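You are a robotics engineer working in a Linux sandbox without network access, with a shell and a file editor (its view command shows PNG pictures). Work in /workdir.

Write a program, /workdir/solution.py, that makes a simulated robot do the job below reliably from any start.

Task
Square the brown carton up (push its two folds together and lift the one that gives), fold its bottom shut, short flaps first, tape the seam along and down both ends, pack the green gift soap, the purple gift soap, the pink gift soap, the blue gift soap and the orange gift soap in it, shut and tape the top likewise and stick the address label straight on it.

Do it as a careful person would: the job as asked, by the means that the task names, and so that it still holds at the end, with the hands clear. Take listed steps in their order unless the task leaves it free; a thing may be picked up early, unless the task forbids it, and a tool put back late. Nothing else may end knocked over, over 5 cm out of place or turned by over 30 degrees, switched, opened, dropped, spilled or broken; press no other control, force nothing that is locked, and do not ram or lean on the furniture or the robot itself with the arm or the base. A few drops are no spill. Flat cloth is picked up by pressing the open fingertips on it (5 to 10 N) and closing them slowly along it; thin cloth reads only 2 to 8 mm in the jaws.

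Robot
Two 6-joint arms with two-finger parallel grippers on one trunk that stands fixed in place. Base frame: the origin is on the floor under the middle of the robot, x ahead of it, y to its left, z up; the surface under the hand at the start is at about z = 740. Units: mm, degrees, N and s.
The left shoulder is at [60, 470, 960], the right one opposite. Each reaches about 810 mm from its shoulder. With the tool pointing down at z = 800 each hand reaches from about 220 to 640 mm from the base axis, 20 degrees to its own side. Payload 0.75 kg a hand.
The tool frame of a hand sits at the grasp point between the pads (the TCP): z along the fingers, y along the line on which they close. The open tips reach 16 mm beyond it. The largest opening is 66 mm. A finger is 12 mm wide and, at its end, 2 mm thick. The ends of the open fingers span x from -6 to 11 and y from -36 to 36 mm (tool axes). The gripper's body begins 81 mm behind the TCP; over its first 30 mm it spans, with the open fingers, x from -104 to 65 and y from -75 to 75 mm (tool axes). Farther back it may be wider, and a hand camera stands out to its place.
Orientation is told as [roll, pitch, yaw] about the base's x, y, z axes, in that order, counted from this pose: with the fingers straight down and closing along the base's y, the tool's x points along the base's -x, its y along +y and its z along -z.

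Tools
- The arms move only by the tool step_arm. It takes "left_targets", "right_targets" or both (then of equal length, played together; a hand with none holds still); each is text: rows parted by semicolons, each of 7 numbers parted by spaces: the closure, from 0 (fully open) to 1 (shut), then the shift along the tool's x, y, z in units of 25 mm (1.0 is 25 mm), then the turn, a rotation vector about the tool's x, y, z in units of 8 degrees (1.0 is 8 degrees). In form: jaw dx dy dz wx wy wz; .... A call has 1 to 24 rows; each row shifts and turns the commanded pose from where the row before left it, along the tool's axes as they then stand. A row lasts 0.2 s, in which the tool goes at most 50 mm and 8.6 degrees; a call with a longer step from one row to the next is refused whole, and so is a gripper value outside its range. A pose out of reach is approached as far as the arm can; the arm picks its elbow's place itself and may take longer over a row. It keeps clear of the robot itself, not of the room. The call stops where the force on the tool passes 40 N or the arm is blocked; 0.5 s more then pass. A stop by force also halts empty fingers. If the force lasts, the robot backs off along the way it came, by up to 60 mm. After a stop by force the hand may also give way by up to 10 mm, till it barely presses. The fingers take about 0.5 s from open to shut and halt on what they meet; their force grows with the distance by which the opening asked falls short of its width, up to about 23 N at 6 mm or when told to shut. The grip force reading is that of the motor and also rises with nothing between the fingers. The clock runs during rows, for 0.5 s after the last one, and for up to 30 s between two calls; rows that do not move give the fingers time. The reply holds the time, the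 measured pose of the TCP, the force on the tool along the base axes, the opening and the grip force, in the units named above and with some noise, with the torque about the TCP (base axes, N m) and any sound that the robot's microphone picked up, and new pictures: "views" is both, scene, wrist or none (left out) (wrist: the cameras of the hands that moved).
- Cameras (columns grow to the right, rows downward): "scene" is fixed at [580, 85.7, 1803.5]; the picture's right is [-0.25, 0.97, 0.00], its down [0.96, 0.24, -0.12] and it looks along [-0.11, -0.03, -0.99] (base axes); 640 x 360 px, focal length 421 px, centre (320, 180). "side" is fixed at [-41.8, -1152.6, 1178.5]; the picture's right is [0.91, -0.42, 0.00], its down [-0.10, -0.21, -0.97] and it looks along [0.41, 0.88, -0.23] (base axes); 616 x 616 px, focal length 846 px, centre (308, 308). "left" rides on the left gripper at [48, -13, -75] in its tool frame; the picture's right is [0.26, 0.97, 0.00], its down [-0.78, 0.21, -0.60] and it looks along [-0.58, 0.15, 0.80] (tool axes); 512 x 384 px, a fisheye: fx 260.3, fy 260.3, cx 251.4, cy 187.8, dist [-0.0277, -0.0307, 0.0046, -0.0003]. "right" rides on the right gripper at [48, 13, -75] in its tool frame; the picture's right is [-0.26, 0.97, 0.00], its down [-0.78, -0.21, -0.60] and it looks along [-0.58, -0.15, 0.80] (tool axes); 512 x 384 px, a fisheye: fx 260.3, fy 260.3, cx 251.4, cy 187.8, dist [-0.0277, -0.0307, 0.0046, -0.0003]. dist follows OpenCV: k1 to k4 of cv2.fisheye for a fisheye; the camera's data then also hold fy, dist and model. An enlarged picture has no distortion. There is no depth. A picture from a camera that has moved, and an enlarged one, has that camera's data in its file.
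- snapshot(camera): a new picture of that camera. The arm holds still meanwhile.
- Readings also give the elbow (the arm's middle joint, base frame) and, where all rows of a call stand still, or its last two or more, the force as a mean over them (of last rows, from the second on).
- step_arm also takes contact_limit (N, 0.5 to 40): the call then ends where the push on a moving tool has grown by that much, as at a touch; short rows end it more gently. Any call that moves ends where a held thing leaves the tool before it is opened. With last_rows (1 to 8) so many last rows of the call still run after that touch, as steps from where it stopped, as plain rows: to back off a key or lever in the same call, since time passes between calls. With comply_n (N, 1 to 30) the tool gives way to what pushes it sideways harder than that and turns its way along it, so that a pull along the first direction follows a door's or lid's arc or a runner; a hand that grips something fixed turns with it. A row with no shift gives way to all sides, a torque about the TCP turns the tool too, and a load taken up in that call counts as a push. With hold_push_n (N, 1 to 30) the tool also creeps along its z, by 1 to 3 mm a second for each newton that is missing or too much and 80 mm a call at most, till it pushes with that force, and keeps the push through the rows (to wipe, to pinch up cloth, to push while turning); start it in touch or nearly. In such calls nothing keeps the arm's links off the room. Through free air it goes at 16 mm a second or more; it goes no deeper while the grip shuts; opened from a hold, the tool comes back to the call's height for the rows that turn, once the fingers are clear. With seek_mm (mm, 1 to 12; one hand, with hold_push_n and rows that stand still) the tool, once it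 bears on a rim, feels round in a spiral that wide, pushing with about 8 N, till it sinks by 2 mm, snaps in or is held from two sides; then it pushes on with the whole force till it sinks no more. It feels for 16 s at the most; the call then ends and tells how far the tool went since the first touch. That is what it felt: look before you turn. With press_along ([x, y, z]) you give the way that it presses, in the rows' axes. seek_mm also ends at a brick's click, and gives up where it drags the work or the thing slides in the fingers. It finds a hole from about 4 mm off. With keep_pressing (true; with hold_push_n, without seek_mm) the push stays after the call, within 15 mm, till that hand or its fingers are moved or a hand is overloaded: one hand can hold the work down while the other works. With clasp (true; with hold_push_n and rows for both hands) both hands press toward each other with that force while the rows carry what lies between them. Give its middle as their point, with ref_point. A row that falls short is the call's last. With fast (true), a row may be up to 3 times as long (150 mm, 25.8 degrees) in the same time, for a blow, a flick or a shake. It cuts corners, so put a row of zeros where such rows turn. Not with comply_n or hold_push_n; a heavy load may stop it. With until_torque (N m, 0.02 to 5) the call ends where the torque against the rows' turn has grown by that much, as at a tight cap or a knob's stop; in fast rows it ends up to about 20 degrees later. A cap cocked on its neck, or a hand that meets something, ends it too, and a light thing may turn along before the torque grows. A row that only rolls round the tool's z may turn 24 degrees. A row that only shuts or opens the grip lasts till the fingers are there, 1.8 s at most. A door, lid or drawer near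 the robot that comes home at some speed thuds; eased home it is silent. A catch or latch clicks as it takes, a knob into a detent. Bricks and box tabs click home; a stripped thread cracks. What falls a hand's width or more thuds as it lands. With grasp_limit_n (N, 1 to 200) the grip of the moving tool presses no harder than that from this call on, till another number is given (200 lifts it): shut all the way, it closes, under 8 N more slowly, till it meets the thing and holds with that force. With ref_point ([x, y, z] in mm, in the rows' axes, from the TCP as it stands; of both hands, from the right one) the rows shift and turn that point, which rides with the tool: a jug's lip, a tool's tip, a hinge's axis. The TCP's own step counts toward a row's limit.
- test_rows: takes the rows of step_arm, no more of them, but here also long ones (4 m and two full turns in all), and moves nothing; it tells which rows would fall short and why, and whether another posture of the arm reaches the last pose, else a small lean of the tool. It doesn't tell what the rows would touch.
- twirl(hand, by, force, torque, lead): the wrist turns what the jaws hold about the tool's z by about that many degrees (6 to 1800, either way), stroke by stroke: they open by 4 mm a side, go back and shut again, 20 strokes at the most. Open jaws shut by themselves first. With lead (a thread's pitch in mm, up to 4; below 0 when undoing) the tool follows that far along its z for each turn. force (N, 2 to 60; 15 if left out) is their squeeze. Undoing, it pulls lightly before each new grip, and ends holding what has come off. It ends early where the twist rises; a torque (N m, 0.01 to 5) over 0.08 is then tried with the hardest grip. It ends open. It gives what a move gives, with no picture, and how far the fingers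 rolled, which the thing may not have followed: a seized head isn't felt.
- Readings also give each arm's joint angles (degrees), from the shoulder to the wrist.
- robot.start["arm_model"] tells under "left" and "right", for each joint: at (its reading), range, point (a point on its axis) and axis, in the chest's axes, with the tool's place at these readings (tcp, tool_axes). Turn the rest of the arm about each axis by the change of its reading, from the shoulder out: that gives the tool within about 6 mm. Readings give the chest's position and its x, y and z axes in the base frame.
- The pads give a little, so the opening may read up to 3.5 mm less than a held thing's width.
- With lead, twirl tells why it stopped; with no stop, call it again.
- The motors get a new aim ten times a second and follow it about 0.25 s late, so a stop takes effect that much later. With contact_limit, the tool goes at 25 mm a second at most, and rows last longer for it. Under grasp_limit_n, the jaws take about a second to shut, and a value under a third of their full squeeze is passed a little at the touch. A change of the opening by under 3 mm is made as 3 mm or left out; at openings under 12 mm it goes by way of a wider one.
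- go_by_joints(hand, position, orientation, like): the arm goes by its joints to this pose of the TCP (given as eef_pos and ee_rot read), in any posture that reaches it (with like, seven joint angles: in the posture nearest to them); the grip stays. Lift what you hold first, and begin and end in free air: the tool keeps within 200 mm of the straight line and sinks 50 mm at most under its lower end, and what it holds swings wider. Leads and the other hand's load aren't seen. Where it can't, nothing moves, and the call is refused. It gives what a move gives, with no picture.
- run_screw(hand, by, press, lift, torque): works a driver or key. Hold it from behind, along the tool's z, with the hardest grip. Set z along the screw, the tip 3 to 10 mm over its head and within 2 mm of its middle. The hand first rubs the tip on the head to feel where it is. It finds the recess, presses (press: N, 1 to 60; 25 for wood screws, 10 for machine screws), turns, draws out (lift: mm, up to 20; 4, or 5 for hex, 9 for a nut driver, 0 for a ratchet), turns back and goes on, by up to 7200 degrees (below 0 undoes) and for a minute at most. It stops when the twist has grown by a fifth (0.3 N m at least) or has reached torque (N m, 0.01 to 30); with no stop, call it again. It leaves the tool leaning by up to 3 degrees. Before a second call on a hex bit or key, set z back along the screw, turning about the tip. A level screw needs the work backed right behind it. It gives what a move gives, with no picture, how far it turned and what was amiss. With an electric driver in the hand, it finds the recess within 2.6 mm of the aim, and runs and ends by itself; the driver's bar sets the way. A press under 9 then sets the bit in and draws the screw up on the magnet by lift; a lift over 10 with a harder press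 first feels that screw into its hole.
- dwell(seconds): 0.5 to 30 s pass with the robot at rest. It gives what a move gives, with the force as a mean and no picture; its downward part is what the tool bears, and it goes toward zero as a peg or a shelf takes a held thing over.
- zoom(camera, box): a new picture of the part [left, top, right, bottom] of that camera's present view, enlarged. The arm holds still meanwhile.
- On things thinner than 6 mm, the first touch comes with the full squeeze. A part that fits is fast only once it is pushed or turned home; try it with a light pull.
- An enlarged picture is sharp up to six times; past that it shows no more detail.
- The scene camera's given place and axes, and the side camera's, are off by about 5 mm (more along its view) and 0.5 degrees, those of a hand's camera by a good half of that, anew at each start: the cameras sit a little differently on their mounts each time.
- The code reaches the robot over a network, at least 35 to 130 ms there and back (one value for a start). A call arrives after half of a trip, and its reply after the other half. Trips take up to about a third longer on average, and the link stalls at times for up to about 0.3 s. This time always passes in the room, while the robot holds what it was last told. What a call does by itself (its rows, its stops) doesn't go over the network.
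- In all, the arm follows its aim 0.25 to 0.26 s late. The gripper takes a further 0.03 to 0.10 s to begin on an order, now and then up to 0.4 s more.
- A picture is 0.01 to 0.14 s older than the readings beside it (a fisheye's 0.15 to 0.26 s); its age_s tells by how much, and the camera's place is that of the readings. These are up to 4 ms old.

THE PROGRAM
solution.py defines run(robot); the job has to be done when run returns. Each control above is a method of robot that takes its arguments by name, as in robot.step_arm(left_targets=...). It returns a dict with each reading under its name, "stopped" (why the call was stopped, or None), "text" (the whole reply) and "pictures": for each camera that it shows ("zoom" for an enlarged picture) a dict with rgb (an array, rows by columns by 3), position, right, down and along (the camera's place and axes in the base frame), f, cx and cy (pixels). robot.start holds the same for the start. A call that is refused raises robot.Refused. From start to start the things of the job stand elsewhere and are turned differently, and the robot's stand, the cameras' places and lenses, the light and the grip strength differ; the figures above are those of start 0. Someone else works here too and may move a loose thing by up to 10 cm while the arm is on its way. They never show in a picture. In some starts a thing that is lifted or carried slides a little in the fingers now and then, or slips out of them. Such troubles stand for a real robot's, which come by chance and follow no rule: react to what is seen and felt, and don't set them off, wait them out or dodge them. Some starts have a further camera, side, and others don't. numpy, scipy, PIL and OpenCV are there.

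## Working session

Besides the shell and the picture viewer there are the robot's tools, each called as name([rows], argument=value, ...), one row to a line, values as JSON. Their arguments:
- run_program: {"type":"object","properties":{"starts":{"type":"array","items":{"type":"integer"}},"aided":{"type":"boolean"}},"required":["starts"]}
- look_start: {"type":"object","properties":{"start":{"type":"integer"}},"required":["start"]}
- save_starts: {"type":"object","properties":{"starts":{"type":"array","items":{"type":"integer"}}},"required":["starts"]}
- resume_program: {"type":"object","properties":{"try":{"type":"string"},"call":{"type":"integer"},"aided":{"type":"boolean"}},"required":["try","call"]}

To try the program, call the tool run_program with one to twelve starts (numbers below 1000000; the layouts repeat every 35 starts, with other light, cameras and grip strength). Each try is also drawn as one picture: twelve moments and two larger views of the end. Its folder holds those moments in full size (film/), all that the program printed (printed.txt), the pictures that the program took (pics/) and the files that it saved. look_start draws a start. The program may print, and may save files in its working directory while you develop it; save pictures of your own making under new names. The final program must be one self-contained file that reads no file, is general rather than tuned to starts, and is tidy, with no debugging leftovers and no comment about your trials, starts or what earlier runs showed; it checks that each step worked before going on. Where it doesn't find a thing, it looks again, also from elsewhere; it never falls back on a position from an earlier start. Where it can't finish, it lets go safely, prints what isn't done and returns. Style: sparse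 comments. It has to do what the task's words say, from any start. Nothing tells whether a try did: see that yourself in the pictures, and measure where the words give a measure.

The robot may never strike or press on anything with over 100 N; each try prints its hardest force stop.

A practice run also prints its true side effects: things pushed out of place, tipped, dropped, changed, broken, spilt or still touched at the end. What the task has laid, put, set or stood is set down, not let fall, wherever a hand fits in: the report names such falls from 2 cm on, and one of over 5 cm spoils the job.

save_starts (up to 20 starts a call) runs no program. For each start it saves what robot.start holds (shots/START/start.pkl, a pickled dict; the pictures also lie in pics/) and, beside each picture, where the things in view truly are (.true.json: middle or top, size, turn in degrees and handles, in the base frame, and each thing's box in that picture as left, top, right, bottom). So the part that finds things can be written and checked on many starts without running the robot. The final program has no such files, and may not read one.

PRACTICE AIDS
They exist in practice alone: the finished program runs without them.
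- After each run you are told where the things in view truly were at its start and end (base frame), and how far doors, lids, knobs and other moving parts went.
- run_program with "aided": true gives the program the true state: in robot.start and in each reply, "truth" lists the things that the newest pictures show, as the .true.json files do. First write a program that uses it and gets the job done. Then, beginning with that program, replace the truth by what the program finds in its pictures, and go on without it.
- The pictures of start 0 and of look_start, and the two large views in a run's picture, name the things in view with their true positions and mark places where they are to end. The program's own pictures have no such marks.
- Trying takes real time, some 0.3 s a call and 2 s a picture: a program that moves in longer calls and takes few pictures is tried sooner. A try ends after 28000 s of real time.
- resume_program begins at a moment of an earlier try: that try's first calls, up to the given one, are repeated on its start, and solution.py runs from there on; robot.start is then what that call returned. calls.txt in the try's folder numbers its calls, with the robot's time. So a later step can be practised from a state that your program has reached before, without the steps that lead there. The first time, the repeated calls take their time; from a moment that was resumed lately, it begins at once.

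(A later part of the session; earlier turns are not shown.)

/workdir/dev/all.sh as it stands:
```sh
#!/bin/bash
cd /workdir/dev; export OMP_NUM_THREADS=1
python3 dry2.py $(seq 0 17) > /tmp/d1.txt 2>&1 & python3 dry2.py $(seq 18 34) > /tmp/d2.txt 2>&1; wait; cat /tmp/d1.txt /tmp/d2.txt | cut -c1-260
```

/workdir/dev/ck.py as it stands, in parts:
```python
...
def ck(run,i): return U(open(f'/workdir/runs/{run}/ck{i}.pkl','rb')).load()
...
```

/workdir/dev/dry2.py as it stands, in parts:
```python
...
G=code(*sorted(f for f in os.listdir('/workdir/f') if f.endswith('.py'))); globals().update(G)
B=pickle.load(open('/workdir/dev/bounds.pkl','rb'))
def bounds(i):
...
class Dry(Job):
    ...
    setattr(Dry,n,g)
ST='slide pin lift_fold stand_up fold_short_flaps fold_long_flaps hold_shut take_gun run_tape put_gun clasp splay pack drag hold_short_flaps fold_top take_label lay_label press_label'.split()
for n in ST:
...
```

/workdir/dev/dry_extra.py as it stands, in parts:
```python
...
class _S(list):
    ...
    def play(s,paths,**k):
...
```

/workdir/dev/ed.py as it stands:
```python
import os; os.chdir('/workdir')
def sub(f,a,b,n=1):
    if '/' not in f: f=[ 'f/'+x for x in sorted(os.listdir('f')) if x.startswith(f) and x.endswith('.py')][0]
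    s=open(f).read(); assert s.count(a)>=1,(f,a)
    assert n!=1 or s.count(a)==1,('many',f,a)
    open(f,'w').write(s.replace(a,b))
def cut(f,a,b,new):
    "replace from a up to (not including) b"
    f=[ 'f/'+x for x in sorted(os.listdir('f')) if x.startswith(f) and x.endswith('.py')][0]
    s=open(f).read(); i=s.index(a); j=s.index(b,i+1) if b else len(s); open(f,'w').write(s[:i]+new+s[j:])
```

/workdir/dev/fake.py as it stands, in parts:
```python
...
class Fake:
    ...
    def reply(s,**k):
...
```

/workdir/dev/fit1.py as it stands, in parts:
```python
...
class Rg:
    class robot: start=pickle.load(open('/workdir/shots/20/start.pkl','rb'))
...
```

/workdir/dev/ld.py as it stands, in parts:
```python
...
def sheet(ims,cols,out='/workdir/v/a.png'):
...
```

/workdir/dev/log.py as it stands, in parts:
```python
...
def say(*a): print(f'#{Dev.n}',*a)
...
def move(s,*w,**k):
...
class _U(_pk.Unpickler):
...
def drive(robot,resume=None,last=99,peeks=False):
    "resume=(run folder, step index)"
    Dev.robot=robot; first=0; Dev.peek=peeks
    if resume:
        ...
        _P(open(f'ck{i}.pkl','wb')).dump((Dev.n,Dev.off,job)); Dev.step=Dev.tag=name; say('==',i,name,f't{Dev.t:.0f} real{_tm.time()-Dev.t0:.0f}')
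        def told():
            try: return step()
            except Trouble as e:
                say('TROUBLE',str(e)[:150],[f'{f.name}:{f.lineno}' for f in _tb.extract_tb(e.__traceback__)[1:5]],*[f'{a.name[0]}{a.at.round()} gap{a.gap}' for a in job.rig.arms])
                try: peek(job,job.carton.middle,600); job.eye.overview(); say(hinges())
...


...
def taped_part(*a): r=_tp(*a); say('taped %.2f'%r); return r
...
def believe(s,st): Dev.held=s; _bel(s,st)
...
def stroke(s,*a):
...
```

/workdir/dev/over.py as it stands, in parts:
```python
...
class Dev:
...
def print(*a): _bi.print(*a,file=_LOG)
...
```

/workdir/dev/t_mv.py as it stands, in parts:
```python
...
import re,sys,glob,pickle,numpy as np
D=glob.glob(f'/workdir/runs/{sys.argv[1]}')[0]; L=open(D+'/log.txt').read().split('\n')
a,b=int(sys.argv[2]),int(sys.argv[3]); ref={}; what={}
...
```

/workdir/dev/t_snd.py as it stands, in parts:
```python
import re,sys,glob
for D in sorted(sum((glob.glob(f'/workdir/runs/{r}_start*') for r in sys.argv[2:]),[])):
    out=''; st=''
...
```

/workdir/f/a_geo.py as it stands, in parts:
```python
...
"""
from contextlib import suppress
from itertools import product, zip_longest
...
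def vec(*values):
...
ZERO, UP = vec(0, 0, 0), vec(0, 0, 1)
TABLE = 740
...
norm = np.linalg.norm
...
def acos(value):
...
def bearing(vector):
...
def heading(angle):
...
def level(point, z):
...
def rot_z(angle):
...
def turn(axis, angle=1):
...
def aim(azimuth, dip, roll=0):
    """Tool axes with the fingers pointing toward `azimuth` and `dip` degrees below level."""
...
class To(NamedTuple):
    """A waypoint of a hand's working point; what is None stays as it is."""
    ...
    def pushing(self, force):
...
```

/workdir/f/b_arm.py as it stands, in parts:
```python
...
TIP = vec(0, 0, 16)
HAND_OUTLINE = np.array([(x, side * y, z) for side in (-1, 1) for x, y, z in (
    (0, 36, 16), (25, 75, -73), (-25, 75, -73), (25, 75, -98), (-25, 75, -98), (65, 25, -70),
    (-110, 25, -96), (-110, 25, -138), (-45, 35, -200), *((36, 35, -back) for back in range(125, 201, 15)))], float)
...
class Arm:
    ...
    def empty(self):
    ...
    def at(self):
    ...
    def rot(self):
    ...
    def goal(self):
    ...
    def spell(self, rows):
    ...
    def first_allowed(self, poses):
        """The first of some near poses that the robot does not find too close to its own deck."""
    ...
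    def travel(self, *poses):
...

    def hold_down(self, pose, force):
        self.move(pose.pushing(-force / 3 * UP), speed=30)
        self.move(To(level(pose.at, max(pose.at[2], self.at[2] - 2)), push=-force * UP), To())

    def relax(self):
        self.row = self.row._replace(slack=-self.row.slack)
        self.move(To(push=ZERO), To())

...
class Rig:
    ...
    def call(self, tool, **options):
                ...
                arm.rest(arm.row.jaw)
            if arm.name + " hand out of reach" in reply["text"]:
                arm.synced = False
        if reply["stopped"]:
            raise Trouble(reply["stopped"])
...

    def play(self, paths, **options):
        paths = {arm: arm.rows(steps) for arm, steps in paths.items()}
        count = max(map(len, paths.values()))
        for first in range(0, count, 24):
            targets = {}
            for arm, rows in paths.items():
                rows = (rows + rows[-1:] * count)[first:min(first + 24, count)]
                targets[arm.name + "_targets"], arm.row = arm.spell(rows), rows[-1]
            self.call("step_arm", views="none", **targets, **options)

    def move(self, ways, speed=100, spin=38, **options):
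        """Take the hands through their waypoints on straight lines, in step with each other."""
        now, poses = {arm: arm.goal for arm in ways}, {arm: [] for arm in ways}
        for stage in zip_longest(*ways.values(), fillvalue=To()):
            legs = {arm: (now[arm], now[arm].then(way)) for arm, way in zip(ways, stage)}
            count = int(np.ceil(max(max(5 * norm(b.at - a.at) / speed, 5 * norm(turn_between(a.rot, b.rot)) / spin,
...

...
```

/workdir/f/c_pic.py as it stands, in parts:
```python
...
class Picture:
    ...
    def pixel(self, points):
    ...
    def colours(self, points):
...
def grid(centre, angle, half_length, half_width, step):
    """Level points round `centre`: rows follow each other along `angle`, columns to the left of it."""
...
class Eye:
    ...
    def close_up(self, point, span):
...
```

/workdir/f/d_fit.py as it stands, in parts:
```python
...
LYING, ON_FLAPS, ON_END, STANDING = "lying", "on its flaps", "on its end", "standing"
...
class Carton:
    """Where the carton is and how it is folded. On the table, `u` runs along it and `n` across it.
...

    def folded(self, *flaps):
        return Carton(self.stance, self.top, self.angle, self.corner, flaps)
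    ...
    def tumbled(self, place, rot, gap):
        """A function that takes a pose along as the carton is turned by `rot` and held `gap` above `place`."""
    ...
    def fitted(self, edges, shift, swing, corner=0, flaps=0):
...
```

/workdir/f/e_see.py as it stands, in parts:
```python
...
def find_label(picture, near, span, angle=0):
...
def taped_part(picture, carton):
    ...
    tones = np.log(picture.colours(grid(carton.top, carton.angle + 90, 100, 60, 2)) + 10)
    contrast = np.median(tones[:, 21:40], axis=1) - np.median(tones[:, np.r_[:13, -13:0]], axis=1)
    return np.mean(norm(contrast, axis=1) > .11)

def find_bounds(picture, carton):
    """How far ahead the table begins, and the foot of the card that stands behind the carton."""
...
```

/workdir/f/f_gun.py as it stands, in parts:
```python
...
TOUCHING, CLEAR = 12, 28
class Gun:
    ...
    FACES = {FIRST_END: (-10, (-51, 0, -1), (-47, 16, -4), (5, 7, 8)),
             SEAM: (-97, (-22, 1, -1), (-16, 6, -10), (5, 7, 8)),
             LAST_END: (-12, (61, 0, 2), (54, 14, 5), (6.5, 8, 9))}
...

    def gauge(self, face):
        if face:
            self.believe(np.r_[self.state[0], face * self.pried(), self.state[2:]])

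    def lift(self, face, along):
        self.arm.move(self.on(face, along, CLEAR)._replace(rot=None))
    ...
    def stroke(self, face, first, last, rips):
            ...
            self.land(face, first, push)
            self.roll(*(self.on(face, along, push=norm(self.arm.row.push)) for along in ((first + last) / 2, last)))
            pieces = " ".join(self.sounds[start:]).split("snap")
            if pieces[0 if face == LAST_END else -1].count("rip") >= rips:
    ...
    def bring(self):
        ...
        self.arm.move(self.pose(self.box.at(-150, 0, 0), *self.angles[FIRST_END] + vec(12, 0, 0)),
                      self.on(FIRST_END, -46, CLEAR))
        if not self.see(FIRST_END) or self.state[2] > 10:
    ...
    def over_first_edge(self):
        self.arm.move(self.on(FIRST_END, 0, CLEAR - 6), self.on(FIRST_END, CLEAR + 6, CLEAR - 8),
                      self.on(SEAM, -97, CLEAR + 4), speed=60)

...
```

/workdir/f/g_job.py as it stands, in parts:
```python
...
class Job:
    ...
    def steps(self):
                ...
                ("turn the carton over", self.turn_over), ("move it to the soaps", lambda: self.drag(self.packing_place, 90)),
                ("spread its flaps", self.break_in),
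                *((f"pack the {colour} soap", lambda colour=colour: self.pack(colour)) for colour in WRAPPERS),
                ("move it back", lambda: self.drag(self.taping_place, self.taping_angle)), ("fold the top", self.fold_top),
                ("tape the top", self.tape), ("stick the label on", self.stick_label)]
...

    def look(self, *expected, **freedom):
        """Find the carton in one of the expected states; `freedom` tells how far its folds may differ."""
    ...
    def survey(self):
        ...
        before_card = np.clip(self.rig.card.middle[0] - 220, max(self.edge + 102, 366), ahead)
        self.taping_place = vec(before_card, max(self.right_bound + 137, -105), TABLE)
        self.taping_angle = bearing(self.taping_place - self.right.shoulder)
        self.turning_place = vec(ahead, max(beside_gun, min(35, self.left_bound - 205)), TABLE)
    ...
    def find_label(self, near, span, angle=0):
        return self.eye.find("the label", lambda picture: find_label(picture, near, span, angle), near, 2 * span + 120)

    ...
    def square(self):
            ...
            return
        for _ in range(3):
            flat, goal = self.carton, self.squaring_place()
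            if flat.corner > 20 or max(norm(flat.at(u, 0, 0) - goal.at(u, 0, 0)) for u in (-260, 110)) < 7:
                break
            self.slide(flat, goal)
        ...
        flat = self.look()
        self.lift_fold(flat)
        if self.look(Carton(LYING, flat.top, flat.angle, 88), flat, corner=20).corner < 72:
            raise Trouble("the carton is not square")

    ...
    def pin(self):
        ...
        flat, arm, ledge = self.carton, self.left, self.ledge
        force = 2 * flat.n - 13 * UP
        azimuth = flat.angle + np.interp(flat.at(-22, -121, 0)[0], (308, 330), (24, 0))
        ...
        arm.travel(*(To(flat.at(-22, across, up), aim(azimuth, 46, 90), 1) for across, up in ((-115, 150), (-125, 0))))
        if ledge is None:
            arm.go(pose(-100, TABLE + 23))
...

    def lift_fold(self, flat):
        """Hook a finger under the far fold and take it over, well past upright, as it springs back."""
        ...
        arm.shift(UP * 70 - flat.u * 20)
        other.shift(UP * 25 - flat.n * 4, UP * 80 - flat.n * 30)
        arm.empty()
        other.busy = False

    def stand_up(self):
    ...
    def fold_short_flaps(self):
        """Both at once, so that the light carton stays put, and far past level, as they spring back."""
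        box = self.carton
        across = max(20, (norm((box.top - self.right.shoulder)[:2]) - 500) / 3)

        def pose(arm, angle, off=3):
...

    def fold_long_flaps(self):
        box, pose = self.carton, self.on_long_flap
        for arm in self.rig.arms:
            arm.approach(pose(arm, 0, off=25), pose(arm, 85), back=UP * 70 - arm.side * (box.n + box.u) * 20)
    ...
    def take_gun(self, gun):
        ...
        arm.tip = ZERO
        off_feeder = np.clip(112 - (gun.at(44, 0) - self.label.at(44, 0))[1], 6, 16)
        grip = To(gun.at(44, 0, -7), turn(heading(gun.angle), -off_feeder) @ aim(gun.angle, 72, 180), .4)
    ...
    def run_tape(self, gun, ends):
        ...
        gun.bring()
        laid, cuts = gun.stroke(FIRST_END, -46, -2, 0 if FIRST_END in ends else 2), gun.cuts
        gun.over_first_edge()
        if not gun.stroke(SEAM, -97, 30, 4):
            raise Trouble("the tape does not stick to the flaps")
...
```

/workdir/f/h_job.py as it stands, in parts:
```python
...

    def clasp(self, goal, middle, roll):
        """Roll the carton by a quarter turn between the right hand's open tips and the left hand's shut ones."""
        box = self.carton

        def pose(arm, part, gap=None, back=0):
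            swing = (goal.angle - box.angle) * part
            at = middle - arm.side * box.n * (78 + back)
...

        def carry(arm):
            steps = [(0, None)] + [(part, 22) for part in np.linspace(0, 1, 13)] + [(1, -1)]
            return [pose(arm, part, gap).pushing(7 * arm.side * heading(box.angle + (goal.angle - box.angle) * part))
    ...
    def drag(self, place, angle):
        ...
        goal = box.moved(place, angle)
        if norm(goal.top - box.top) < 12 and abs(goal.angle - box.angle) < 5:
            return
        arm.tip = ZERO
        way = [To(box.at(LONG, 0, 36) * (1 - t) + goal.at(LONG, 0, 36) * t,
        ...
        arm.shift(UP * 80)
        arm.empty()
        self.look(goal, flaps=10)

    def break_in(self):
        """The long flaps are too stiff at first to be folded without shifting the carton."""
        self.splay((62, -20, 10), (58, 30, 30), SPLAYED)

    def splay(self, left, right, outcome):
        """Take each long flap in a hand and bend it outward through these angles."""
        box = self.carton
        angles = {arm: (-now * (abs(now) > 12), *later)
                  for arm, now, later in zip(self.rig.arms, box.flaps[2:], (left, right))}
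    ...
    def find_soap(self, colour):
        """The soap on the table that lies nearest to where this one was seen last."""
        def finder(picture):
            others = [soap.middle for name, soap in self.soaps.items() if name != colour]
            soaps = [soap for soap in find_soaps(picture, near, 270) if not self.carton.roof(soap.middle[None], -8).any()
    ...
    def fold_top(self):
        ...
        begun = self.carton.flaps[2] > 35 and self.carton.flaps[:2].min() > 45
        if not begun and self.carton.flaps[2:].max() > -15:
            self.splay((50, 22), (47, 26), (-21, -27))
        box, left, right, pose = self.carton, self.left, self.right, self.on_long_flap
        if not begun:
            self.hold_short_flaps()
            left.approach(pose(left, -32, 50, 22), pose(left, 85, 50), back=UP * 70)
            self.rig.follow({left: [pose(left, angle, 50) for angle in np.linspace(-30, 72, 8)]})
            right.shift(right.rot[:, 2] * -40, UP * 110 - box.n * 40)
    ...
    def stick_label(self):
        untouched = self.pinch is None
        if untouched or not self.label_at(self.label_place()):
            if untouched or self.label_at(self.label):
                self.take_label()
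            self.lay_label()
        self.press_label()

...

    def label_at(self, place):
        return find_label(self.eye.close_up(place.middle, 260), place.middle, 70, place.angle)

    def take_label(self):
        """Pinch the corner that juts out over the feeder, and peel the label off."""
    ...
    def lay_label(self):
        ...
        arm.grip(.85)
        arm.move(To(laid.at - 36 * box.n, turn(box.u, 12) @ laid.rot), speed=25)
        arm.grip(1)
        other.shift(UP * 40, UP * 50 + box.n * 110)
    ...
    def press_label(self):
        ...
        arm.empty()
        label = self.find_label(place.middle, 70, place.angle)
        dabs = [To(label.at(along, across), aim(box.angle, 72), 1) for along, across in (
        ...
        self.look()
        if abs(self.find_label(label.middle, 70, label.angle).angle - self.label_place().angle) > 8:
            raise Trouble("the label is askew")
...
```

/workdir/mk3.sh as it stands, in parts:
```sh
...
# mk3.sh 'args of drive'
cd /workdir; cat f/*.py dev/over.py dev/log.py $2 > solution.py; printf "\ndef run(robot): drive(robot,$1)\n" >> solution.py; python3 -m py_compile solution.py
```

```bash
cd /workdir/dev && cat > /tmp/e1.py <<'EOF'
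import sys; sys.path.insert(0,'/workdir/dev')
from ed import *
sub('a','from contextlib import suppress','import re\nfrom contextlib import suppress')
cut('b','    def play(self','    def move(self, ways','''    def play(self, paths, **options):
        """A row that falls short ends its call for both hands, so the rows after it are sent again."""
        paths = {arm: arm.rows(steps) for arm, steps in paths.items()}
        done, count = 0, max(map(len, paths.values()))
        while done < count:
            parts = {arm: (rows + rows[-1:] * count)[done:min(done + 24, count)] for arm, rows in paths.items()}
            targets = {arm.name + "_targets": arm.spell(rows) for arm, rows in parts.items()}
            for arm, rows in parts.items():
                arm.row = rows[-1]
            short = re.search(r"the arm can: row (\\d+)", self.call("step_arm", views="none", **targets, **options)["text"])
            done += int(short[1]) if short else 24
            for arm, rows in parts.items() if short else ():
                arm.row, arm.synced = rows[int(short[1]) - 1], False

''')
sub('b','''            if arm.name + " hand out of reach" in reply["text"]:
                arm.synced = False
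''','')
cut('b','    def hold_down','    def relax','''    def hold_down(self, pose, force):
        for part in (.6, .8, 1):
            self.move(pose.pushing(-force * part * UP), speed=30)
            if self.force[2] > 26:
                break

''')
# look
cut('g','    def look(self','        def finder(picture):\n            score','''    def look(self, *expected, corner=0, flaps=0):
        """Find the carton in one of the expected states, from which its corner and flaps may differ that far."""
        def fits(edges):
            for guess in expected:
                moved = guess.fitted(edges, 130, 35)[0]
                for start, shift, part in ((guess, 20, 1), (guess, 8, .25), (moved, 8, 1)):
                    carton, score = start.fitted(edges, shift, shift / 2, part * corner, part * np.array(flaps))
                    yield score * np.interp(norm(carton.top - guess.top), (15, 45), (1, .82)), carton

''')
sub('g','''        self.taping_place = vec(before_card, max(self.right_bound + 137, -105), TABLE)
''','''        self.taping_place = vec(before_card, max(self.right_bound + 137, .7 * self.right_bound + 83, -105), TABLE)
''')
sub('g','np.clip(112 - (gun.at(44, 0) - self.label.at(44, 0))[1], 6, 16)','np.clip(115 - (gun.at(44, 0) - self.label.at(44, 0))[1], -3, 16)')
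# pin
cut('g','        force = 2 * flat.n - 13 * UP','        if ledge is None:','''        force, azimuths = 2 * flat.n - 13 * UP, flat.angle + vec(0, 10, 20, 30)

        def overhang(rot):
            return ((HAND_OUTLINE[HAND_OUTLINE[:, 2] < 0] - TIP) @ rot.T @ flat.n).max()

        def pose(across, z, push=ZERO):
            """Leaning back as far as the deck allows, or the rising flaps would meet the hand."""
            rots = [aim(azimuth, dip, 90) for azimuth in azimuths for dip in (41, 42.5, 44, 45.5, 47, 48.5, 50, 54)]
            return arm.first_allowed(To(level(flat.at(-22, across, 0), z), rot, 1, push) for rot in sorted(rots, key=overhang))

        arm.travel(*(To(flat.at(-22, across, up), aim(flat.angle + 8, 46, 90), 1) for across, up in ((-115, 150), (-125, 0))))
        azimuths = [bearing(pose(-117, TABLE + 3, force).rot[:, 2])]
''')
sub('g','''        other.shift(UP * 25 - flat.n * 4, UP * 80 - flat.n * 30)
        arm.empty()
        other.busy = False
''','''        arm.empty()

    def unpin(self, flat):
        """Up inside the lying carton's mouth, and out from under its upper flap."""
        arm = self.left
        at, rot, *_ = arm.goal
        flatter = aim(bearing(rot[:, 2]), acos(rot[2, 2]) - 102, 90)
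        arm.move(To(at + UP * 10, push=ZERO), *(To(at + UP * up - flat.n * back, flatter)
                                                for up, back in ((28, 4), (115, 6), (135, 45), (200, 45))))
        arm.busy = False
''')
sub('g','''        self.lift_fold(flat)
''','''        self.lift_fold(flat)
        self.unpin(flat)
''')
# seam
sub('f','SEAM: (-97, (-22','SEAM: (-91, (-22')
sub('f','self.on(SEAM, -97, CLEAR + 4)','self.on(SEAM, -91, CLEAR + 4)')
sub('g','gun.stroke(SEAM, -97, 30, 4)','gun.stroke(SEAM, -91, 30, 4)')
sub('g','gun.stroke(FIRST_END, -46, -2,','gun.stroke(FIRST_END, -48, 1,')
sub('f','self.on(FIRST_END, -46, CLEAR))','self.on(FIRST_END, -48, CLEAR))')
cut('f','    def gauge','    def lift','''    def gauge(self, face):
        if face or self.arm.row.push.any():
            self.believe(np.r_[self.state[0], face * self.pried() if face else self.pried() ** 2 / 14, self.state[2:]])

''')
sub('f','''            self.roll(*(self.on(face, along, push=norm(self.arm.row.push)) for along in ((first + last) / 2, last)))
''','''            for along in ((first + last) / 2, last, last):
                self.roll(self.on(face, along, push=norm(self.arm.row.push)))
                self.gauge(face)
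''')
cut('e','    contrast = np.median(tones[:, 21:40]','def find_bounds','''    contrasts = [np.median(half[:, 21:30], axis=1) - np.median(half[:, :13], axis=1) for half in (tones, tones[:, ::-1])]
    return np.mean(norm(contrasts, axis=2).max(axis=0) > .11)


''')
EOF
python3 /tmp/e1.py; python3 t_snd.py B 126 128 2>&1 | cut -c1-200 | head -40
```

```text
126 35 B#242 [-48,4] r r [-3,3 t-50w-2] | r [-92,-3] rr rr [35,-5] | [39,-8] r [40,1] r r [39,0] [100,-6] | s [-11,-8] [-11,-2] [-12,-4] [-10,-1] r r [-61,0] | s
126 35 B#433 [-47,2] r r [-6,6 t-49w-3] | r [-94,-4] rr rr [38,-5] | r [39,-3] r r [103,-6] | [-18,-14] [-16,-4] [-68,-1] | s
126 36 B#252 [-50,0] r r [-4,0 t-50w-2] | r [-94,-5] rr rr [22,-6] | [24,-6] r [17,11] r r [93,1] | r [-12,0] r [-59,3] | s
126 37 B#258 [-46,0] r r [-6,4 t-50w-3] | r [-92,-1] rr rr [36,-8] | [36,-12] [36,0] [37,-4] [106,-7] | s [-9,-9] [-12,-2] [-10,0] [-60,1] |
126 37 B#447 [-49,0] r r [-7,2 t-50w-2] | r [-95,-7] rr rr [26,-10] | [29,-14] r r [32,-1] [37,2] [105,-14] | s r [-12,-10] [-14,-5] [-11,-3] [-59,-3] | s
126 37 B#634 [-50,0] r r [-6,4 t-50w-3] | r [-97,-3] rr rr [29,-4] | [32,-8] r r [93,-11] | [-15,-11] r [-14,-3] [-16,-2] r r [-63,1] | s
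126 38 B#250 [-44,0] r r [-2,3 t-49w-3] | r [-124,-20] [-124,-11] s !
126 38 B#354 [-46,1] r r [-1,0 t-51w-0] | r [-102,-4] rr rr [20,-6] | r [21,-5] r rr [93,1] | r [-10,-2] [-13,-4] [-14,-8] [-61,-4] | s
126 38 B#501 [-48,-2] r r [1,-1 t-51w-0] | r [-101,-8] rr rr [22,-7] | [24,-11] r r [95,-5] | r [-11,-5] [-12,-7] [-10,-7] [-59,-8] | s
126 38 B#652 [-49,-2] r r [-6,-1 t-49w-0] | r s !
126 38 B#732 [-48,-5] r r [-2,-3 t-51w1] | r [-98,-6] rr rr [19,0] | [22,-4] r r [93,1] | r [-16,-5] [-15,-6] r [-16,-8] [-69,-5] | s
126 38 B#881 r [-45,-3] r r [-3,-2 t-50w0] | r [-97,-10] rr rr [22,-6] | [26,-10] r r [95,-4] | r [-12,-3] r r [-60,-5] | s
126 45 B#250 [-52,2] r r [-8,3 t-50w-2] | r [-100,-2] rr rr [18,-2] | r [21,-7] r r [106,-4] | r [-15,3] [-16,-3] [-16,-6] [-16,-7] [-66,-7] | s
126 45 B#410 [-54,2] r r [-10,5 t-49w-3] | r [-106,-2] rr rr [18,-5] | [18,2] rr r [100,-2] | r [-15,2] [-18,4] r [-20,3] r [-66,4] | s
126 45 B#561 [-57,2] r [-15,0 t-49w-2] | r [-104,-4] rr rr [17,3] | [20,-6] rr r [96,-1] | r [-18,3] r [-73,1] |
126 47 B#248 [-46,-1] r r [-3,-1 t-50w-2] | r [-103,-3] rr rr [26,-4] | [29,-4] r [26,-11] [28,-9] [85,-14] | s [-9,0] [-9,-4] [-8,-4] [-59,0] |
126 47 B#438 [-47,-2] r [-4,-1 t-50w-2] | r s !
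126 47 B#520 [-47,0] r r [-4,-4 t-50w-2] | r s !
126 47 B#601 [-46,-3] r r [1,-3 t-51w-3] | r [-98,0] rr rr [21,-9] | [21,-5] [28,-8] [30,-16] [31,-21] [99,-36] | s !
126 47 B#756 [-46,-1] r r [-1,-1 t-50w-3] | r [-102,-1] rr rr [18,1] | [18,-4] r r [85,-5] | r [-10,-5] r r [-60,0] | s
126 48 B#261 [-46,3] r r [0,3 t-51w-2] | r [-105,3] rr rr [19,4] | [20,4] r r [92,3] | r [-18,10] [-14,0] [-13,4] [-16,-1] [-65,0] | s
126 48 B#422 [-51,1] r r [-6,4 t-50w-3] | r [-103,2] rr rr [18,2] | r [22,-3] r r [93,5] | r r [-13,-1] [-13,2] r [-14,0] r r [-63,3] | s
126 63 B#242 [-48,2] r r [-5,5 t-50w-3] | r [-89,-4] s !
126 63 B#332 [-50,3] r r [-7,1 t-49w-1] | r [-95,-6] rr rr [21,-7] | r [22,-7] r [17,1] r r [91,3] | r [-18,-4] r [-63,-2] | s
126 67 B#246 [-48,5] r r [-8,3 t-49w-2] | r [-94,-5] rr rr [19,-13] | [20,-13] r r [17,1] r r [94,2] | r [-14,-4] [-16,0] [-14,2] r [-62,1] | s
126 67 B#406 [-53,-1] r r [-13,6 t-48w-4] | r r r [-87,-6] r rr [22,-10] | [20,-11] [28,-3] r r [99,3] | r [-23,-5] r [-71,-4] |
126 97 B#245 [-47,0] r r [-5,5 t-50w-2] | r [-104,-2] rr rr [23,-5] | [26,-9] r r [97,0] | r [-14,1] [-15,-1] [-12,-1] [-67,-1] | s
126 97 B#394 [-48,-2] r r [-4,1 t-49w-2] | r [-104,-7] rr rr [23,-10] | [25,-10] r r [103,0] | r [-13,-7] [-13,-4] r [-11,1] r r [-65,1] | s
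126 99 B#290 [-43,-4] r r [1,-3 t-50w-2] | r [-99,-9] r s r [-93,-8] r r [-98,-9] r [15,-10] | s !
126 99 B#411 [-45,-1] r r [-1,-4 t-50w-0] | r [-101,-8] rr rr [21,-11] | [21,-12] r [20,1] s !
126 99 B#533 [-48,-6] r r [-4,-2 t-50w1] | r r [-91,-6] r r [-89,-6] r r [-88,-10] s [18,-13] | !
126 99 B#659 [-49,-7] r r [-4,-1 t-50w1] | r [-96,-6] rr rr [25,-16] | [28,-13] [20,-11] s !
128 39 B#243 [-44,-2] r r [-2,1 t-49w-3] | r [-95,-2] rr rr [27,-4] | [27,0] r r [97,-1] | r r [-17,-11] r r [-57,-3] | s
128 40 B#251 [-49,3] r r [-6,4 t-49w-3] | r [-103,-5] r rr [16,0] | [18,3] r r [88,7] | r [-12,-6] r r [-60,5] | s
128 43 B#292 [-46,4] r r [-1,6 t-50w-3] | r [-101,6] rr rr [25,-2] | [24,8] r r [98,1] | r [-2,3] [-4,-3] [-4,-1] [-3,-2] s !
128 43 B#472 [-40,-4] [-36,5] [-36,4] [-5,1 t-38w-14] | !
128 43 B#621 [-42,2] [-40,0] r r [-2,3 t-42w-7] | r [-101,-7] rr rr [28,-2] | [29,-2] r r [97,-4] | r [7,3] s !
128 46 B#232 [-43,3] r r [1,1 t-51w-2] | r [-102,-5] rr rr [19,0] | [20,-3] r r [91,0] | r [-11,-6] r r [-59,1] | s
128 49 B#263 [-45,2] r r [0,2 t-50w-3] | [-102,5] sr rr s [-96,4] rr rr [16,3] | [19,-1] r r [90,-1] | r [-15,-2] r r [-63,3] | s
128 49 B#394 [-52,0] [-49,2] [-47,3] [-8,8 t-45w-6] | [-95,6] rr s [-91,7] r rr s [-88,6] r rr [25,-2] | r s !
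```

```bash
cd /workdir/dev && cat > /tmp/e2.py <<'EOF'
import sys; sys.path.insert(0,'/workdir/dev')
from ed import *
sub('g','gun.stroke(SEAM, -91, 30, 4)','gun.stroke(SEAM, -91, 30, 3)')
sub('g','gun.stroke(FIRST_END, -48, 1,','gun.stroke(FIRST_END, -48, 0,')
cut('h','    def clasp(self','        def carry(arm)','''    def put_back(self):
        """A carton that has strayed from the taping place is out of the gun's reach."""
        box = self.carton
        if norm((box.top - self.taping_place)[:2]) > 22 or abs(box.angle - self.taping_angle) > 10:
            self.clasp(box.moved(self.taping_place, self.taping_angle), box.at(0, 0, -35), 0)

    def clasp(self, goal, middle, roll):
        """Carry the carton between the right hand's open tips and the left hand's shut ones; they can roll it, too."""
        box = self.carton
        tumble, dip, lift = (0, 38, 4) if goal.stance == box.stance else (90, 13, 22)

        def pose(arm, part, gap=None, back=0):
            swing = (goal.angle - box.angle) * part
            at = middle - arm.side * box.n * (78 + back)
            way = To(at, turn(box.n, roll) @ aim(box.angle, dip), 0)
            if gap is not None:
                way = box.tumbled(box.top + (goal.top - box.top) * part, rot_z(swing) @ turn(box.n, -tumble * part), gap)(way)
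            if arm is self.right:
                return way
            square = box.angle + swing + 180
            return To(way.at, aim(square + np.clip(wrap(bearing(way.at - arm.shoulder) - square), -25, 25), dip), 1)

''')
sub('h','[(part, 22) for part in np.linspace(0, 1, 13)]','[(part, lift) for part in np.linspace(0, 1, 13)]')
sub('h','''    def splay(self, left''','''    def spread(self):
        """Long flaps that stand upright would catch on the short ones."""
        left, right = self.carton.flaps[2:]
        if max(left, right) > -12:
            self.splay((50, 22), (47 if right > -12 else 32, 27), (-19, -27))

    def splay(self, left''')
sub('h','''        if not begun and self.carton.flaps[2:].max() > -15:
            self.splay((50, 22), (47, 26), (-21, -27))
''','''        if not begun:
            self.spread()
            self.drag(self.taping_place, self.taping_angle)
''')
sub('h','''        if norm(goal.top - box.top) < 12 and abs(goal.angle - box.angle) < 5:
            return
''','''        if box.is_near(goal):
            return
''')
sub('h','''        box = self.carton
        if norm((box.top - self.taping_place)[:2]) > 22 or abs(box.angle - self.taping_angle) > 10:
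            self.clasp(box.moved(self.taping_place, self.taping_angle), box.at(0, 0, -35), 0)
''','''        goal = self.carton.moved(self.taping_place, self.taping_angle)
        if not self.carton.is_near(goal):
            self.clasp(goal, self.carton.at(0, 0, -35), 0)
''')
sub('d','''    def folded(self''','''    def is_near(self, other):
        return norm(self.top - other.top) < 22 and abs(self.angle - other.angle) < 10

    def folded(self''')
sub('g','''                ("spread its flaps", self.break_in),
''','''                ("break its flaps in", self.break_in),
''')
sub('g','''                ("move it back",''','''                ("spread its flaps", self.spread),
                ("move it back",''')
sub('g','''        for _ in range(3):
            lying = self.find_gun()
''','''        for _ in range(3):
            self.put_back()
            lying = self.find_gun()
''')
sub('g','''as they spring back."""
        box = self.carton
        across''','''as they spring back."""
        self.put_back()
        box = self.carton
        across''')
sub('g','''    def fold_long_flaps(self):
''','''    def fold_long_flaps(self):
        self.put_back()
''')
sub('h','''        if untouched or not self.label_at(self.label_place()):
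            if untouched or self.label_at(self.label):
                self.take_label()
''','''        if untouched or not self.label_at(self.label_place()):
            if untouched or self.label_at(self.label):
                self.put_back()
                self.take_label()
''')
sub('h','place.middle, 260), place.middle, 70, place.angle)','place.middle, 260), place.middle, 33, place.angle)')
sub('h','self.find_label(place.middle, 70, place.angle)','self.find_label(place.middle, 33, place.angle)')
sub('h','self.find_label(label.middle, 70, label.angle)','self.find_label(label.middle, 33, label.angle)')
sub('h','''        arm.move(To(laid.at - 36 * box.n, turn(box.u, 12) @ laid.rot), speed=25)
''','''        arm.move(arm.first_allowed(To(laid.at - 36 * box.n, turn(box.u, dip) @ laid.rot) for dip in (12, 18, 24)), speed=25)
''')
EOF
python3 /tmp/e2.py; grep -n "def find_label" -A8 ../f/e_see.py | head -12; cat ck.py | head -40
```

```text
33:def find_label(picture, near, span, angle=0):
34-    """The white label, with its length within 20 degrees of `angle`."""
35-    points, angles = grid(near, 0, span, span, 3), angle + np.arange(-20, 21, 5)
36-    white = np.log(picture.colours(points)[..., 2] + 30)
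37-    contrast = np.array([lighter_than_around(white, 3, a, ((-50, 0), (0, 50)), 114, 76) for a in angles])
38-    which, *cell = np.unravel_index(contrast.argmax(), contrast.shape)
39-    if contrast.max() > .15:
40-        return refined(picture, Thing(points[tuple(cell)], angles[which]), block(114, 76, near[2], near[2]))
41-
from ld import *
import os
G=code(*sorted(f for f in os.listdir('/workdir/f') if f.endswith('.py'))); globals().update(G)
class U(pickle.Unpickler):
    def persistent_load(s,i): return None if i=='robot' else G[i]
def ck(run,i): return U(open(f'/workdir/runs/{run}/ck{i}.pkl','rb')).load()
def hand_picture(job,d):
    arm=getattr(job,d['camera']); z=arm.zero; arm.zero=0*z; s=arm.side
    import json
    ax=np.array([d[k] for k in('right','down','along')],float)
    return ax
def truth(d): return {t['name'].replace('brown carton ',''):t for t in d['truth'] or []}
```

```bash
cd /workdir/dev && cat > /tmp/e3.py <<'EOF'
import sys; sys.path.insert(0,'/workdir/dev')
from ed import *
sub('e','''    """The white label, with its length within 20 degrees of `angle`."""
    points, angles = grid(near, 0, span, span, 3), angle''','''    """The white label, within `span` of a place and with its length within 20 degrees of `angle`."""
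    points, angles = grid(near, 0, span + 80, span + 80, 3), angle''')
sub('e','''114, 76) for a in angles])
''','''114, 76) for a in angles])
    contrast[:, norm(points - near, axis=2) > span] = 0
''')
sub('g','near, 2 * span + 120)','near, 2 * span + 170)')
cut('h','    def label_at','    def take_label','''    def label_at(self, place, span=35):
        return find_label(self.eye.close_up(place.middle, 2 * span + 170), place.middle, span, place.angle)

''')
sub('h','self.label_at(self.label):','self.label_at(self.label, 120):')
sub('h','place.middle, 33,','place.middle, 35,')
sub('h','label.middle, 33,','label.middle, 35,')
sub('dev/log.py','''        def told():
            try: return step()
''','''        def told():
            if Dev.t-Dev.tb>2700 or Dev.troubles>6: raise RuntimeError('cap')
            try: return step()
''')
sub('dev/log.py',"                say('TROUBLE',","                Dev.troubles+=1; say('TROUBLE',")
sub('dev/log.py',"    Dev.robot=robot; first=0;","    Dev.robot=robot; first=0; Dev.troubles=0; Dev.tb=Dev.t=robot.start['time_s'];")
EOF
python3 /tmp/e3.py
cat > t_lab9.py <<'EOF'
from ck import *
import glob
for d in sorted(glob.glob('/workdir/runs/12[468]_start*')):
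    run=os.path.basename(d)
    if not os.path.exists(d+'/ck17.pkl'): continue
    n0,off,job=ck(run,17); out=[]
    for f in sorted(glob.glob(d+'/shot/*.pkl')):
        n=int(f[-8:-4])
        if n<n0-1: continue
        s=pickle.load(open(f,'rb'))
        if s['camera']!='scene': continue
        s['rgb']=cv2.imdecode(s['png'],1)[...,::-1].copy(); p=Picture(s,job.eye.error)
        if n<=n0: 
            if n==n0: out.append('taped %.2f'%taped_part(p,job.carton))
            continue
        pl=job.label_place(); c=p.pixel(pl.middle)
        if norm(c-vec(*p.rgb.shape[1::-1])/2)>120: pl=job.label; span=120
        else: span=35
        r=find_label(p,pl.middle,span,pl.angle); out.append(f"{n}{'F' if span>50 else ''}:"+(str((r.middle-pl.middle)[:2].round().astype(int))+'%.0f'%(r.angle-pl.angle) if r else '-'))
    print(run,*out[:14])
EOF
python3 t_lab9.py | cut -c1-220; ls t_tap*
```

```text
124_start103 taped 1.00 731F:[1 0]-0 747:[-4 -8]-2 762:[0 2]1 763:[0 2]1 764:[0 2]1 782:[0 2]1 783:[0 2]1
124_start44 taped 1.00 834F:[0 0]0 851:[ 8 -9]-5 864:[-4  3]-2 865:[-4  3]-3 866:[-4  3]-3 883:[-3  3]-3 884:[-4  3]-2
124_start50 taped 1.00 965F:[-2 -4]2 984:[ 13 -11]-4 1000:[-4  4]-1 1001:[-5  4]-1 1002:[-5  4]-1 1019:[-4  4]-2 1020:[-5  4]-1
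124_start51 taped 1.00 714F:[0 0]0 732:[  9 -10]-4 746:[ 4 -1]1 747:[ 3 -1]1 748:[ 3 -1]1 765:[4 0]1 766:[4 0]1
124_start54 taped 1.00 802F:[1 0]-0 821:[ 1 -5]-4 836:[-1  3]-1 837:[-1  2]-1 838:[-1  2]-1 856:[-1  3]-1 857:[-1  2]-1
124_start60 taped 1.00 673F:[0 0]0 690:[ -3 -15]6 705:[0 2]0 706:[1 2]0 707:[1 2]0 722:[1 2]0 723:[1 2]0
124_start66 taped 1.00 701F:[0 0]0 718:[9 1]-0 733:[-3  3]-5 734:[-3  3]-5 735:[-3  3]-5 752:[-3  4]-5 753:[-3  3]-5
126_start36 taped 1.00 866F:[1 1]0 886:[-12 -14]0 901:[-1  0]0 902:[-1  1]0 903:[-1  1]0 920:[0 1]0 921:[0 1]0
126_start37 taped 1.00 1146F:[0 0]-0 1167:[ 14 -11]-3 1182:[-5  4]-5 1183:[-5  3]-5 1184:[-5  3]-5 1200:[-5  4]-5 1201:[-5  4]-5
126_start38 taped 1.00 1367F:[1 0]0 1384:[16 -7]-4 1399:[-1  5]-5 1400:[-1  5]-5 1401:[-1  5]-5 1418:[-1  5]-5 1419:[-1  5]-5
126_start45 taped 1.00 1058F:[0 0]-0 1074:[ 15 -14]-3 1089:[-2  6]-3 1090:[-3  6]-3 1091:[-3  6]-3 1108:[-1  8]-3 1109:[-2  8]-3
126_start47 taped 1.00 1259F:[1 0]0 1279:[-7  5]-4 1294:[-1  2]2 1295:[-1  2]2 1296:[-1  2]2 1313:[-1  2]2 1314:[-1  2]2
126_start67 taped 1.00 1135F:[0 0]0 1154:[  8 -18]-3 1169:[4 0]2 1170:[4 0]2 1171:[4 0]2 1188:[5 1]2 1189:[5 1]2
126_start97 taped 1.00 917F:[0 0]-0 936:[12 -8]-5 952:[-3  5]-3 953:[-3  5]-3 954:[-3  5]-3 969:[-3  5]-3 970:[-3  5]-3
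128_start40 taped 1.00 800F:[0 0]0 819:[  8 -20]-4 834:[-4  6]0 835:[-5  5]0 836:[-5  5]0 853:[-2  9]-0 854:[-2  9]-0
128_start46 taped 1.00 840F:[0 0]-0 859:[-4 -3]-3 875:- 876:- 877:- 895:- 896F:- 897:- 903:- 905:- 906:- 907:- 925:-
128_start49 taped 1.00 1133F:[1 0]0 1151:[ 6 -3]-3 1166:[-4  3]-5 1167:[-5  3]-5 1168:[-5  3]-5 1185:[-4  4]-4 1186:[-4  3]-4
128_start56 taped 1.00 778F:[0 0]-0 798:[ -9 -10]-1 813:[-1  0]1 814:[-1  1]1 815:[-1  1]1 832:[-1  1]1 833:[-1  1]1
128_start69 taped 1.00 1012F:[0 0]0 1031:[15 -6]-2 1046:[-3  4]-4 1047:[-3  4]-5 1048:[-3  4]-5 1065:[-3  5]-5 1066:[-3  5]-4ls: cannot access 't_tap*': No such file or directory
```

```bash
cd /workdir/dev && cat > t_tp9.py <<'EOF'
from ck import *
import glob,re
ims=[]
for d in sorted(glob.glob('/workdir/runs/12[468]_start*')):
    run=os.path.basename(d); out=[]; st=None
    if not os.path.exists(d+'/ck5.pkl'): continue
    n0,off,job=ck(run,5)
    for ln in open(d+'/log.txt'):
        m=re.match(r'#(\d+) look (on its|standi) \[([^\]]*)\]',ln)
        if m: v=[float(x) for x in m[3].split()]; st=Carton(ON_FLAPS if m[2][0]=='o' else STANDING,v,v[2],v[3],v[4:])
        m=re.match(r'#(\d+) taped ([\d.]+)',ln)
        if m:
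            s=pickle.load(open(d+'/shot/%04d.pkl'%int(m[1]),'rb')); s['rgb']=cv2.imdecode(s['png'],1)[...,::-1].copy(); p=Picture(s,job.eye.error)
            v=taped_part(p,st); out.append(f'{m[1]}:{m[2]}>{v:.2f}')
            if min(v,float(m[2]))<.99:
                im=p.colours(grid(st.top,st.angle,85,120,1)).astype(np.uint8).copy(); cv2.putText(im,f'{run[:3]}/{run[9:]} {out[-1]}',(2,12),0,.42,(0,0,255),1); ims.append(im)
    print(run,*out)
sheet(ims,5)
EOF
python3 t_tp9.py | cut -c1-200 | grep -v "^[^ ]*\( [0-9]*:1.00>1.00\)*$"
```

```text
126_start35 402:0.78>0.78 525:1.00>1.00
128_start99 627:0.99>1.00 1112:0.75>1.00 1227:0.76>1.00 1356:0.74>1.00 1490:0.56>1.00 1602:0.62>1.00 1735:0.56>1.00 1852:0.61>1.00 1985:0.68>1.00 2389:0.64>1.00 2541:0.54>1.00
```

```bash
cd /workdir/dev && sed -i "s/ST='slide pin lift_fold/ST='slide pin unpin lift_fold/" dry2.py && cat >> dry_extra.py <<'EOF'
if os.environ.get('STRAY'):
    _pb=Job.put_back; _rng=np.random.default_rng(int(os.environ['STRAY']))
    def pb(s):
        if sys._getframe(1).f_code.co_name=='tape':
            a=_rng.uniform(0,360); d=heading(a)*40; e=_rng.uniform(-14,14); s.carton=s.rig.carton=s.carton.moved(s.carton.top+d,s.carton.angle+e); print(end=f'({d[0]:.0f},{d[1]:.0f},{e:.0f})')
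        _pb(s)
    Dry.put_back=pb
EOF
grep -n "test_rows" -A6 fake.py | head -20; STRAY=1 ./all.sh
```

```text
34:    def test_rows(s,**k): return s.reply()
(-40,-3,13)(25,31,13)0 t1167 unpin.l:deck-25 clasp.r:s0 | | near lift_fold24 fold_short_21 run_tape26 splay10 hold_short_23 fold_top25 lay_label6 
(-15,37,-2)(19,-35,-3)1 t1185 unpin.l:deck-29 clasp.r:s1 take_label.r:deck-6 lay_label.r:deck-18 | | near lift_fold24 fold_short_25 run_tape26 splay10 hold_short_23 fold_top25 lay_label10 
(-38,-12,-13)(1,-40,1)2 t1146 unpin.l:deck-25 clasp.r:s0 lay_label.r:deck-4 | | near lift_fold24 fold_short_21 run_tape26 splay10 hold_short_23 fold_top25 lay_label8 
(-19,35,8)(-13,38,-1)3 t1134 pin.l:deck-10 unpin.l:deck-42 clasp.r:s0 lay_label.r:deck-1 | | near lift_fold24 fold_short_21 run_tape26 splay10 hold_short_23 fold_top25 lay_label9 
(27,30,-3)(12,38,-7)4 t1137 unpin.l:deck-25 clasp.r:s0 | | near lift_fold24 fold_short_21 run_tape26 splay10 hold_short_23 fold_top25 lay_label9 
(0,-40,-6)(-40,4,13)5 t1148 unpin.l:deck-25 clasp.r:s0 | | near lift_fold24 fold_short_21 run_tape26 splay10 hold_short_23 fold_top25 lay_label6 
(39,-10,6)(-39,-10,-6)6 t1173 unpin.l:deck-25 clasp.r:s0,deck-10 | | near lift_fold24 run_tape27 splay10 hold_short_23 fold_top25 lay_label6 
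(21,34,13)(-40,-4,-11)7 t1127 unpin.l:deck-25 clasp.r:s1,deck-31 | | near lift_fold25 fold_short_21 run_tape26 splay11 hold_short_23 fold_top25 lay_label9 
(-29,-28,8)(-30,-26,12)8 t1136 unpin.l:deck-25 clasp.r:s0 | | near lift_fold24 fold_short_21 run_tape26 splay10 hold_short_23 fold_top25 lay_label9 
(39,10,1)(-39,10,-12)9 t1154 unpin.l:deck-25 clasp.r:s0,deck-14 | | near lift_fold24 fold_short_23 run_tape26 splay10 hold_short_23 fold_top25 lay_label6 
(-25,-31,10)(-33,-22,-7)10 t1173 unpin.l:deck-25 clasp.r:s1,deck-28 lay_label.r:deck-7 | | near lift_fold24 fold_short_27 run_tape26 splay10 hold_short_23 fold_top25 lay_label7 
(21,-34,0)(-40,-3,7)11 t1143 unpin.l:deck-25 clasp.r:s0 | | near lift_fold24 fold_short_21 run_tape26 splay10 hold_short_23 fold_top25 lay_label6 
(24,32,9)(-16,-37,8)12 t1170 unpin.l:deck-25 clasp.r:s1 lay_label.r:deck-7 | | near lift_fold24 fold_short_27 run_tape26 splay10 hold_short_23 fold_top25 lay_label7 
(14,37,8)(14,37,-12)13 t1172 unpin.l:deck-25 clasp.r:s1 lay_label.r:deck-7 | | near lift_fold24 fold_short_27 run_tape26 splay10 hold_short_23 fold_top25 lay_label7 
(25,-32,10)(29,-28,-1)14 t1147 unpin.l:deck-25 clasp.r:s0 | | near lift_fold24 fold_short_21 run_tape26 splay10 hold_short_23 fold_top25 lay_label6 
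(-6,40,-14)(-24,-32,6)15 t1172 pin.l:deck-2 unpin.l:deck-35 clasp.r:s1,deck-13 lay_label.r:deck-23 | | near lift_fold24 fold_short_25 run_tape26 splay10 hold_short_23 fold_top25 lay_label10 
(20,-34,-6)(9,39,4)16 t1133 pin.l:deck-2 unpin.l:deck-35 clasp.r:s0 take_label.r:deck-1 lay_label.r:deck-15 | | near lift_fold24 fold_short_21 run_tape26 splay10 hold_short_23 fold_top25 lay_label11 
(14,-38,13)(23,32,-0)17 t1131 unpin.l:deck-25 clasp.r:s0 | | near lift_fold25 fold_short_21 run_tape26 splay10 hold_short_23 fold_top25 lay_label9 
Traceback (most recent call last):
  File "/workdir/dev/dry2.py", line 2, in <module>
    from ld import *
  File "/workdir/dev/ld.py", line 31, in <module>
    import os; os.path.exists('/workdir/v/a.png') and os.remove('/workdir/v/a.png')
                                                      ~~~~~~~~~^^^^^^^^^^^^^^^^^^^^
FileNotFoundError: [Errno 2] No such file or directory: '/workdir/v/a.png'
```

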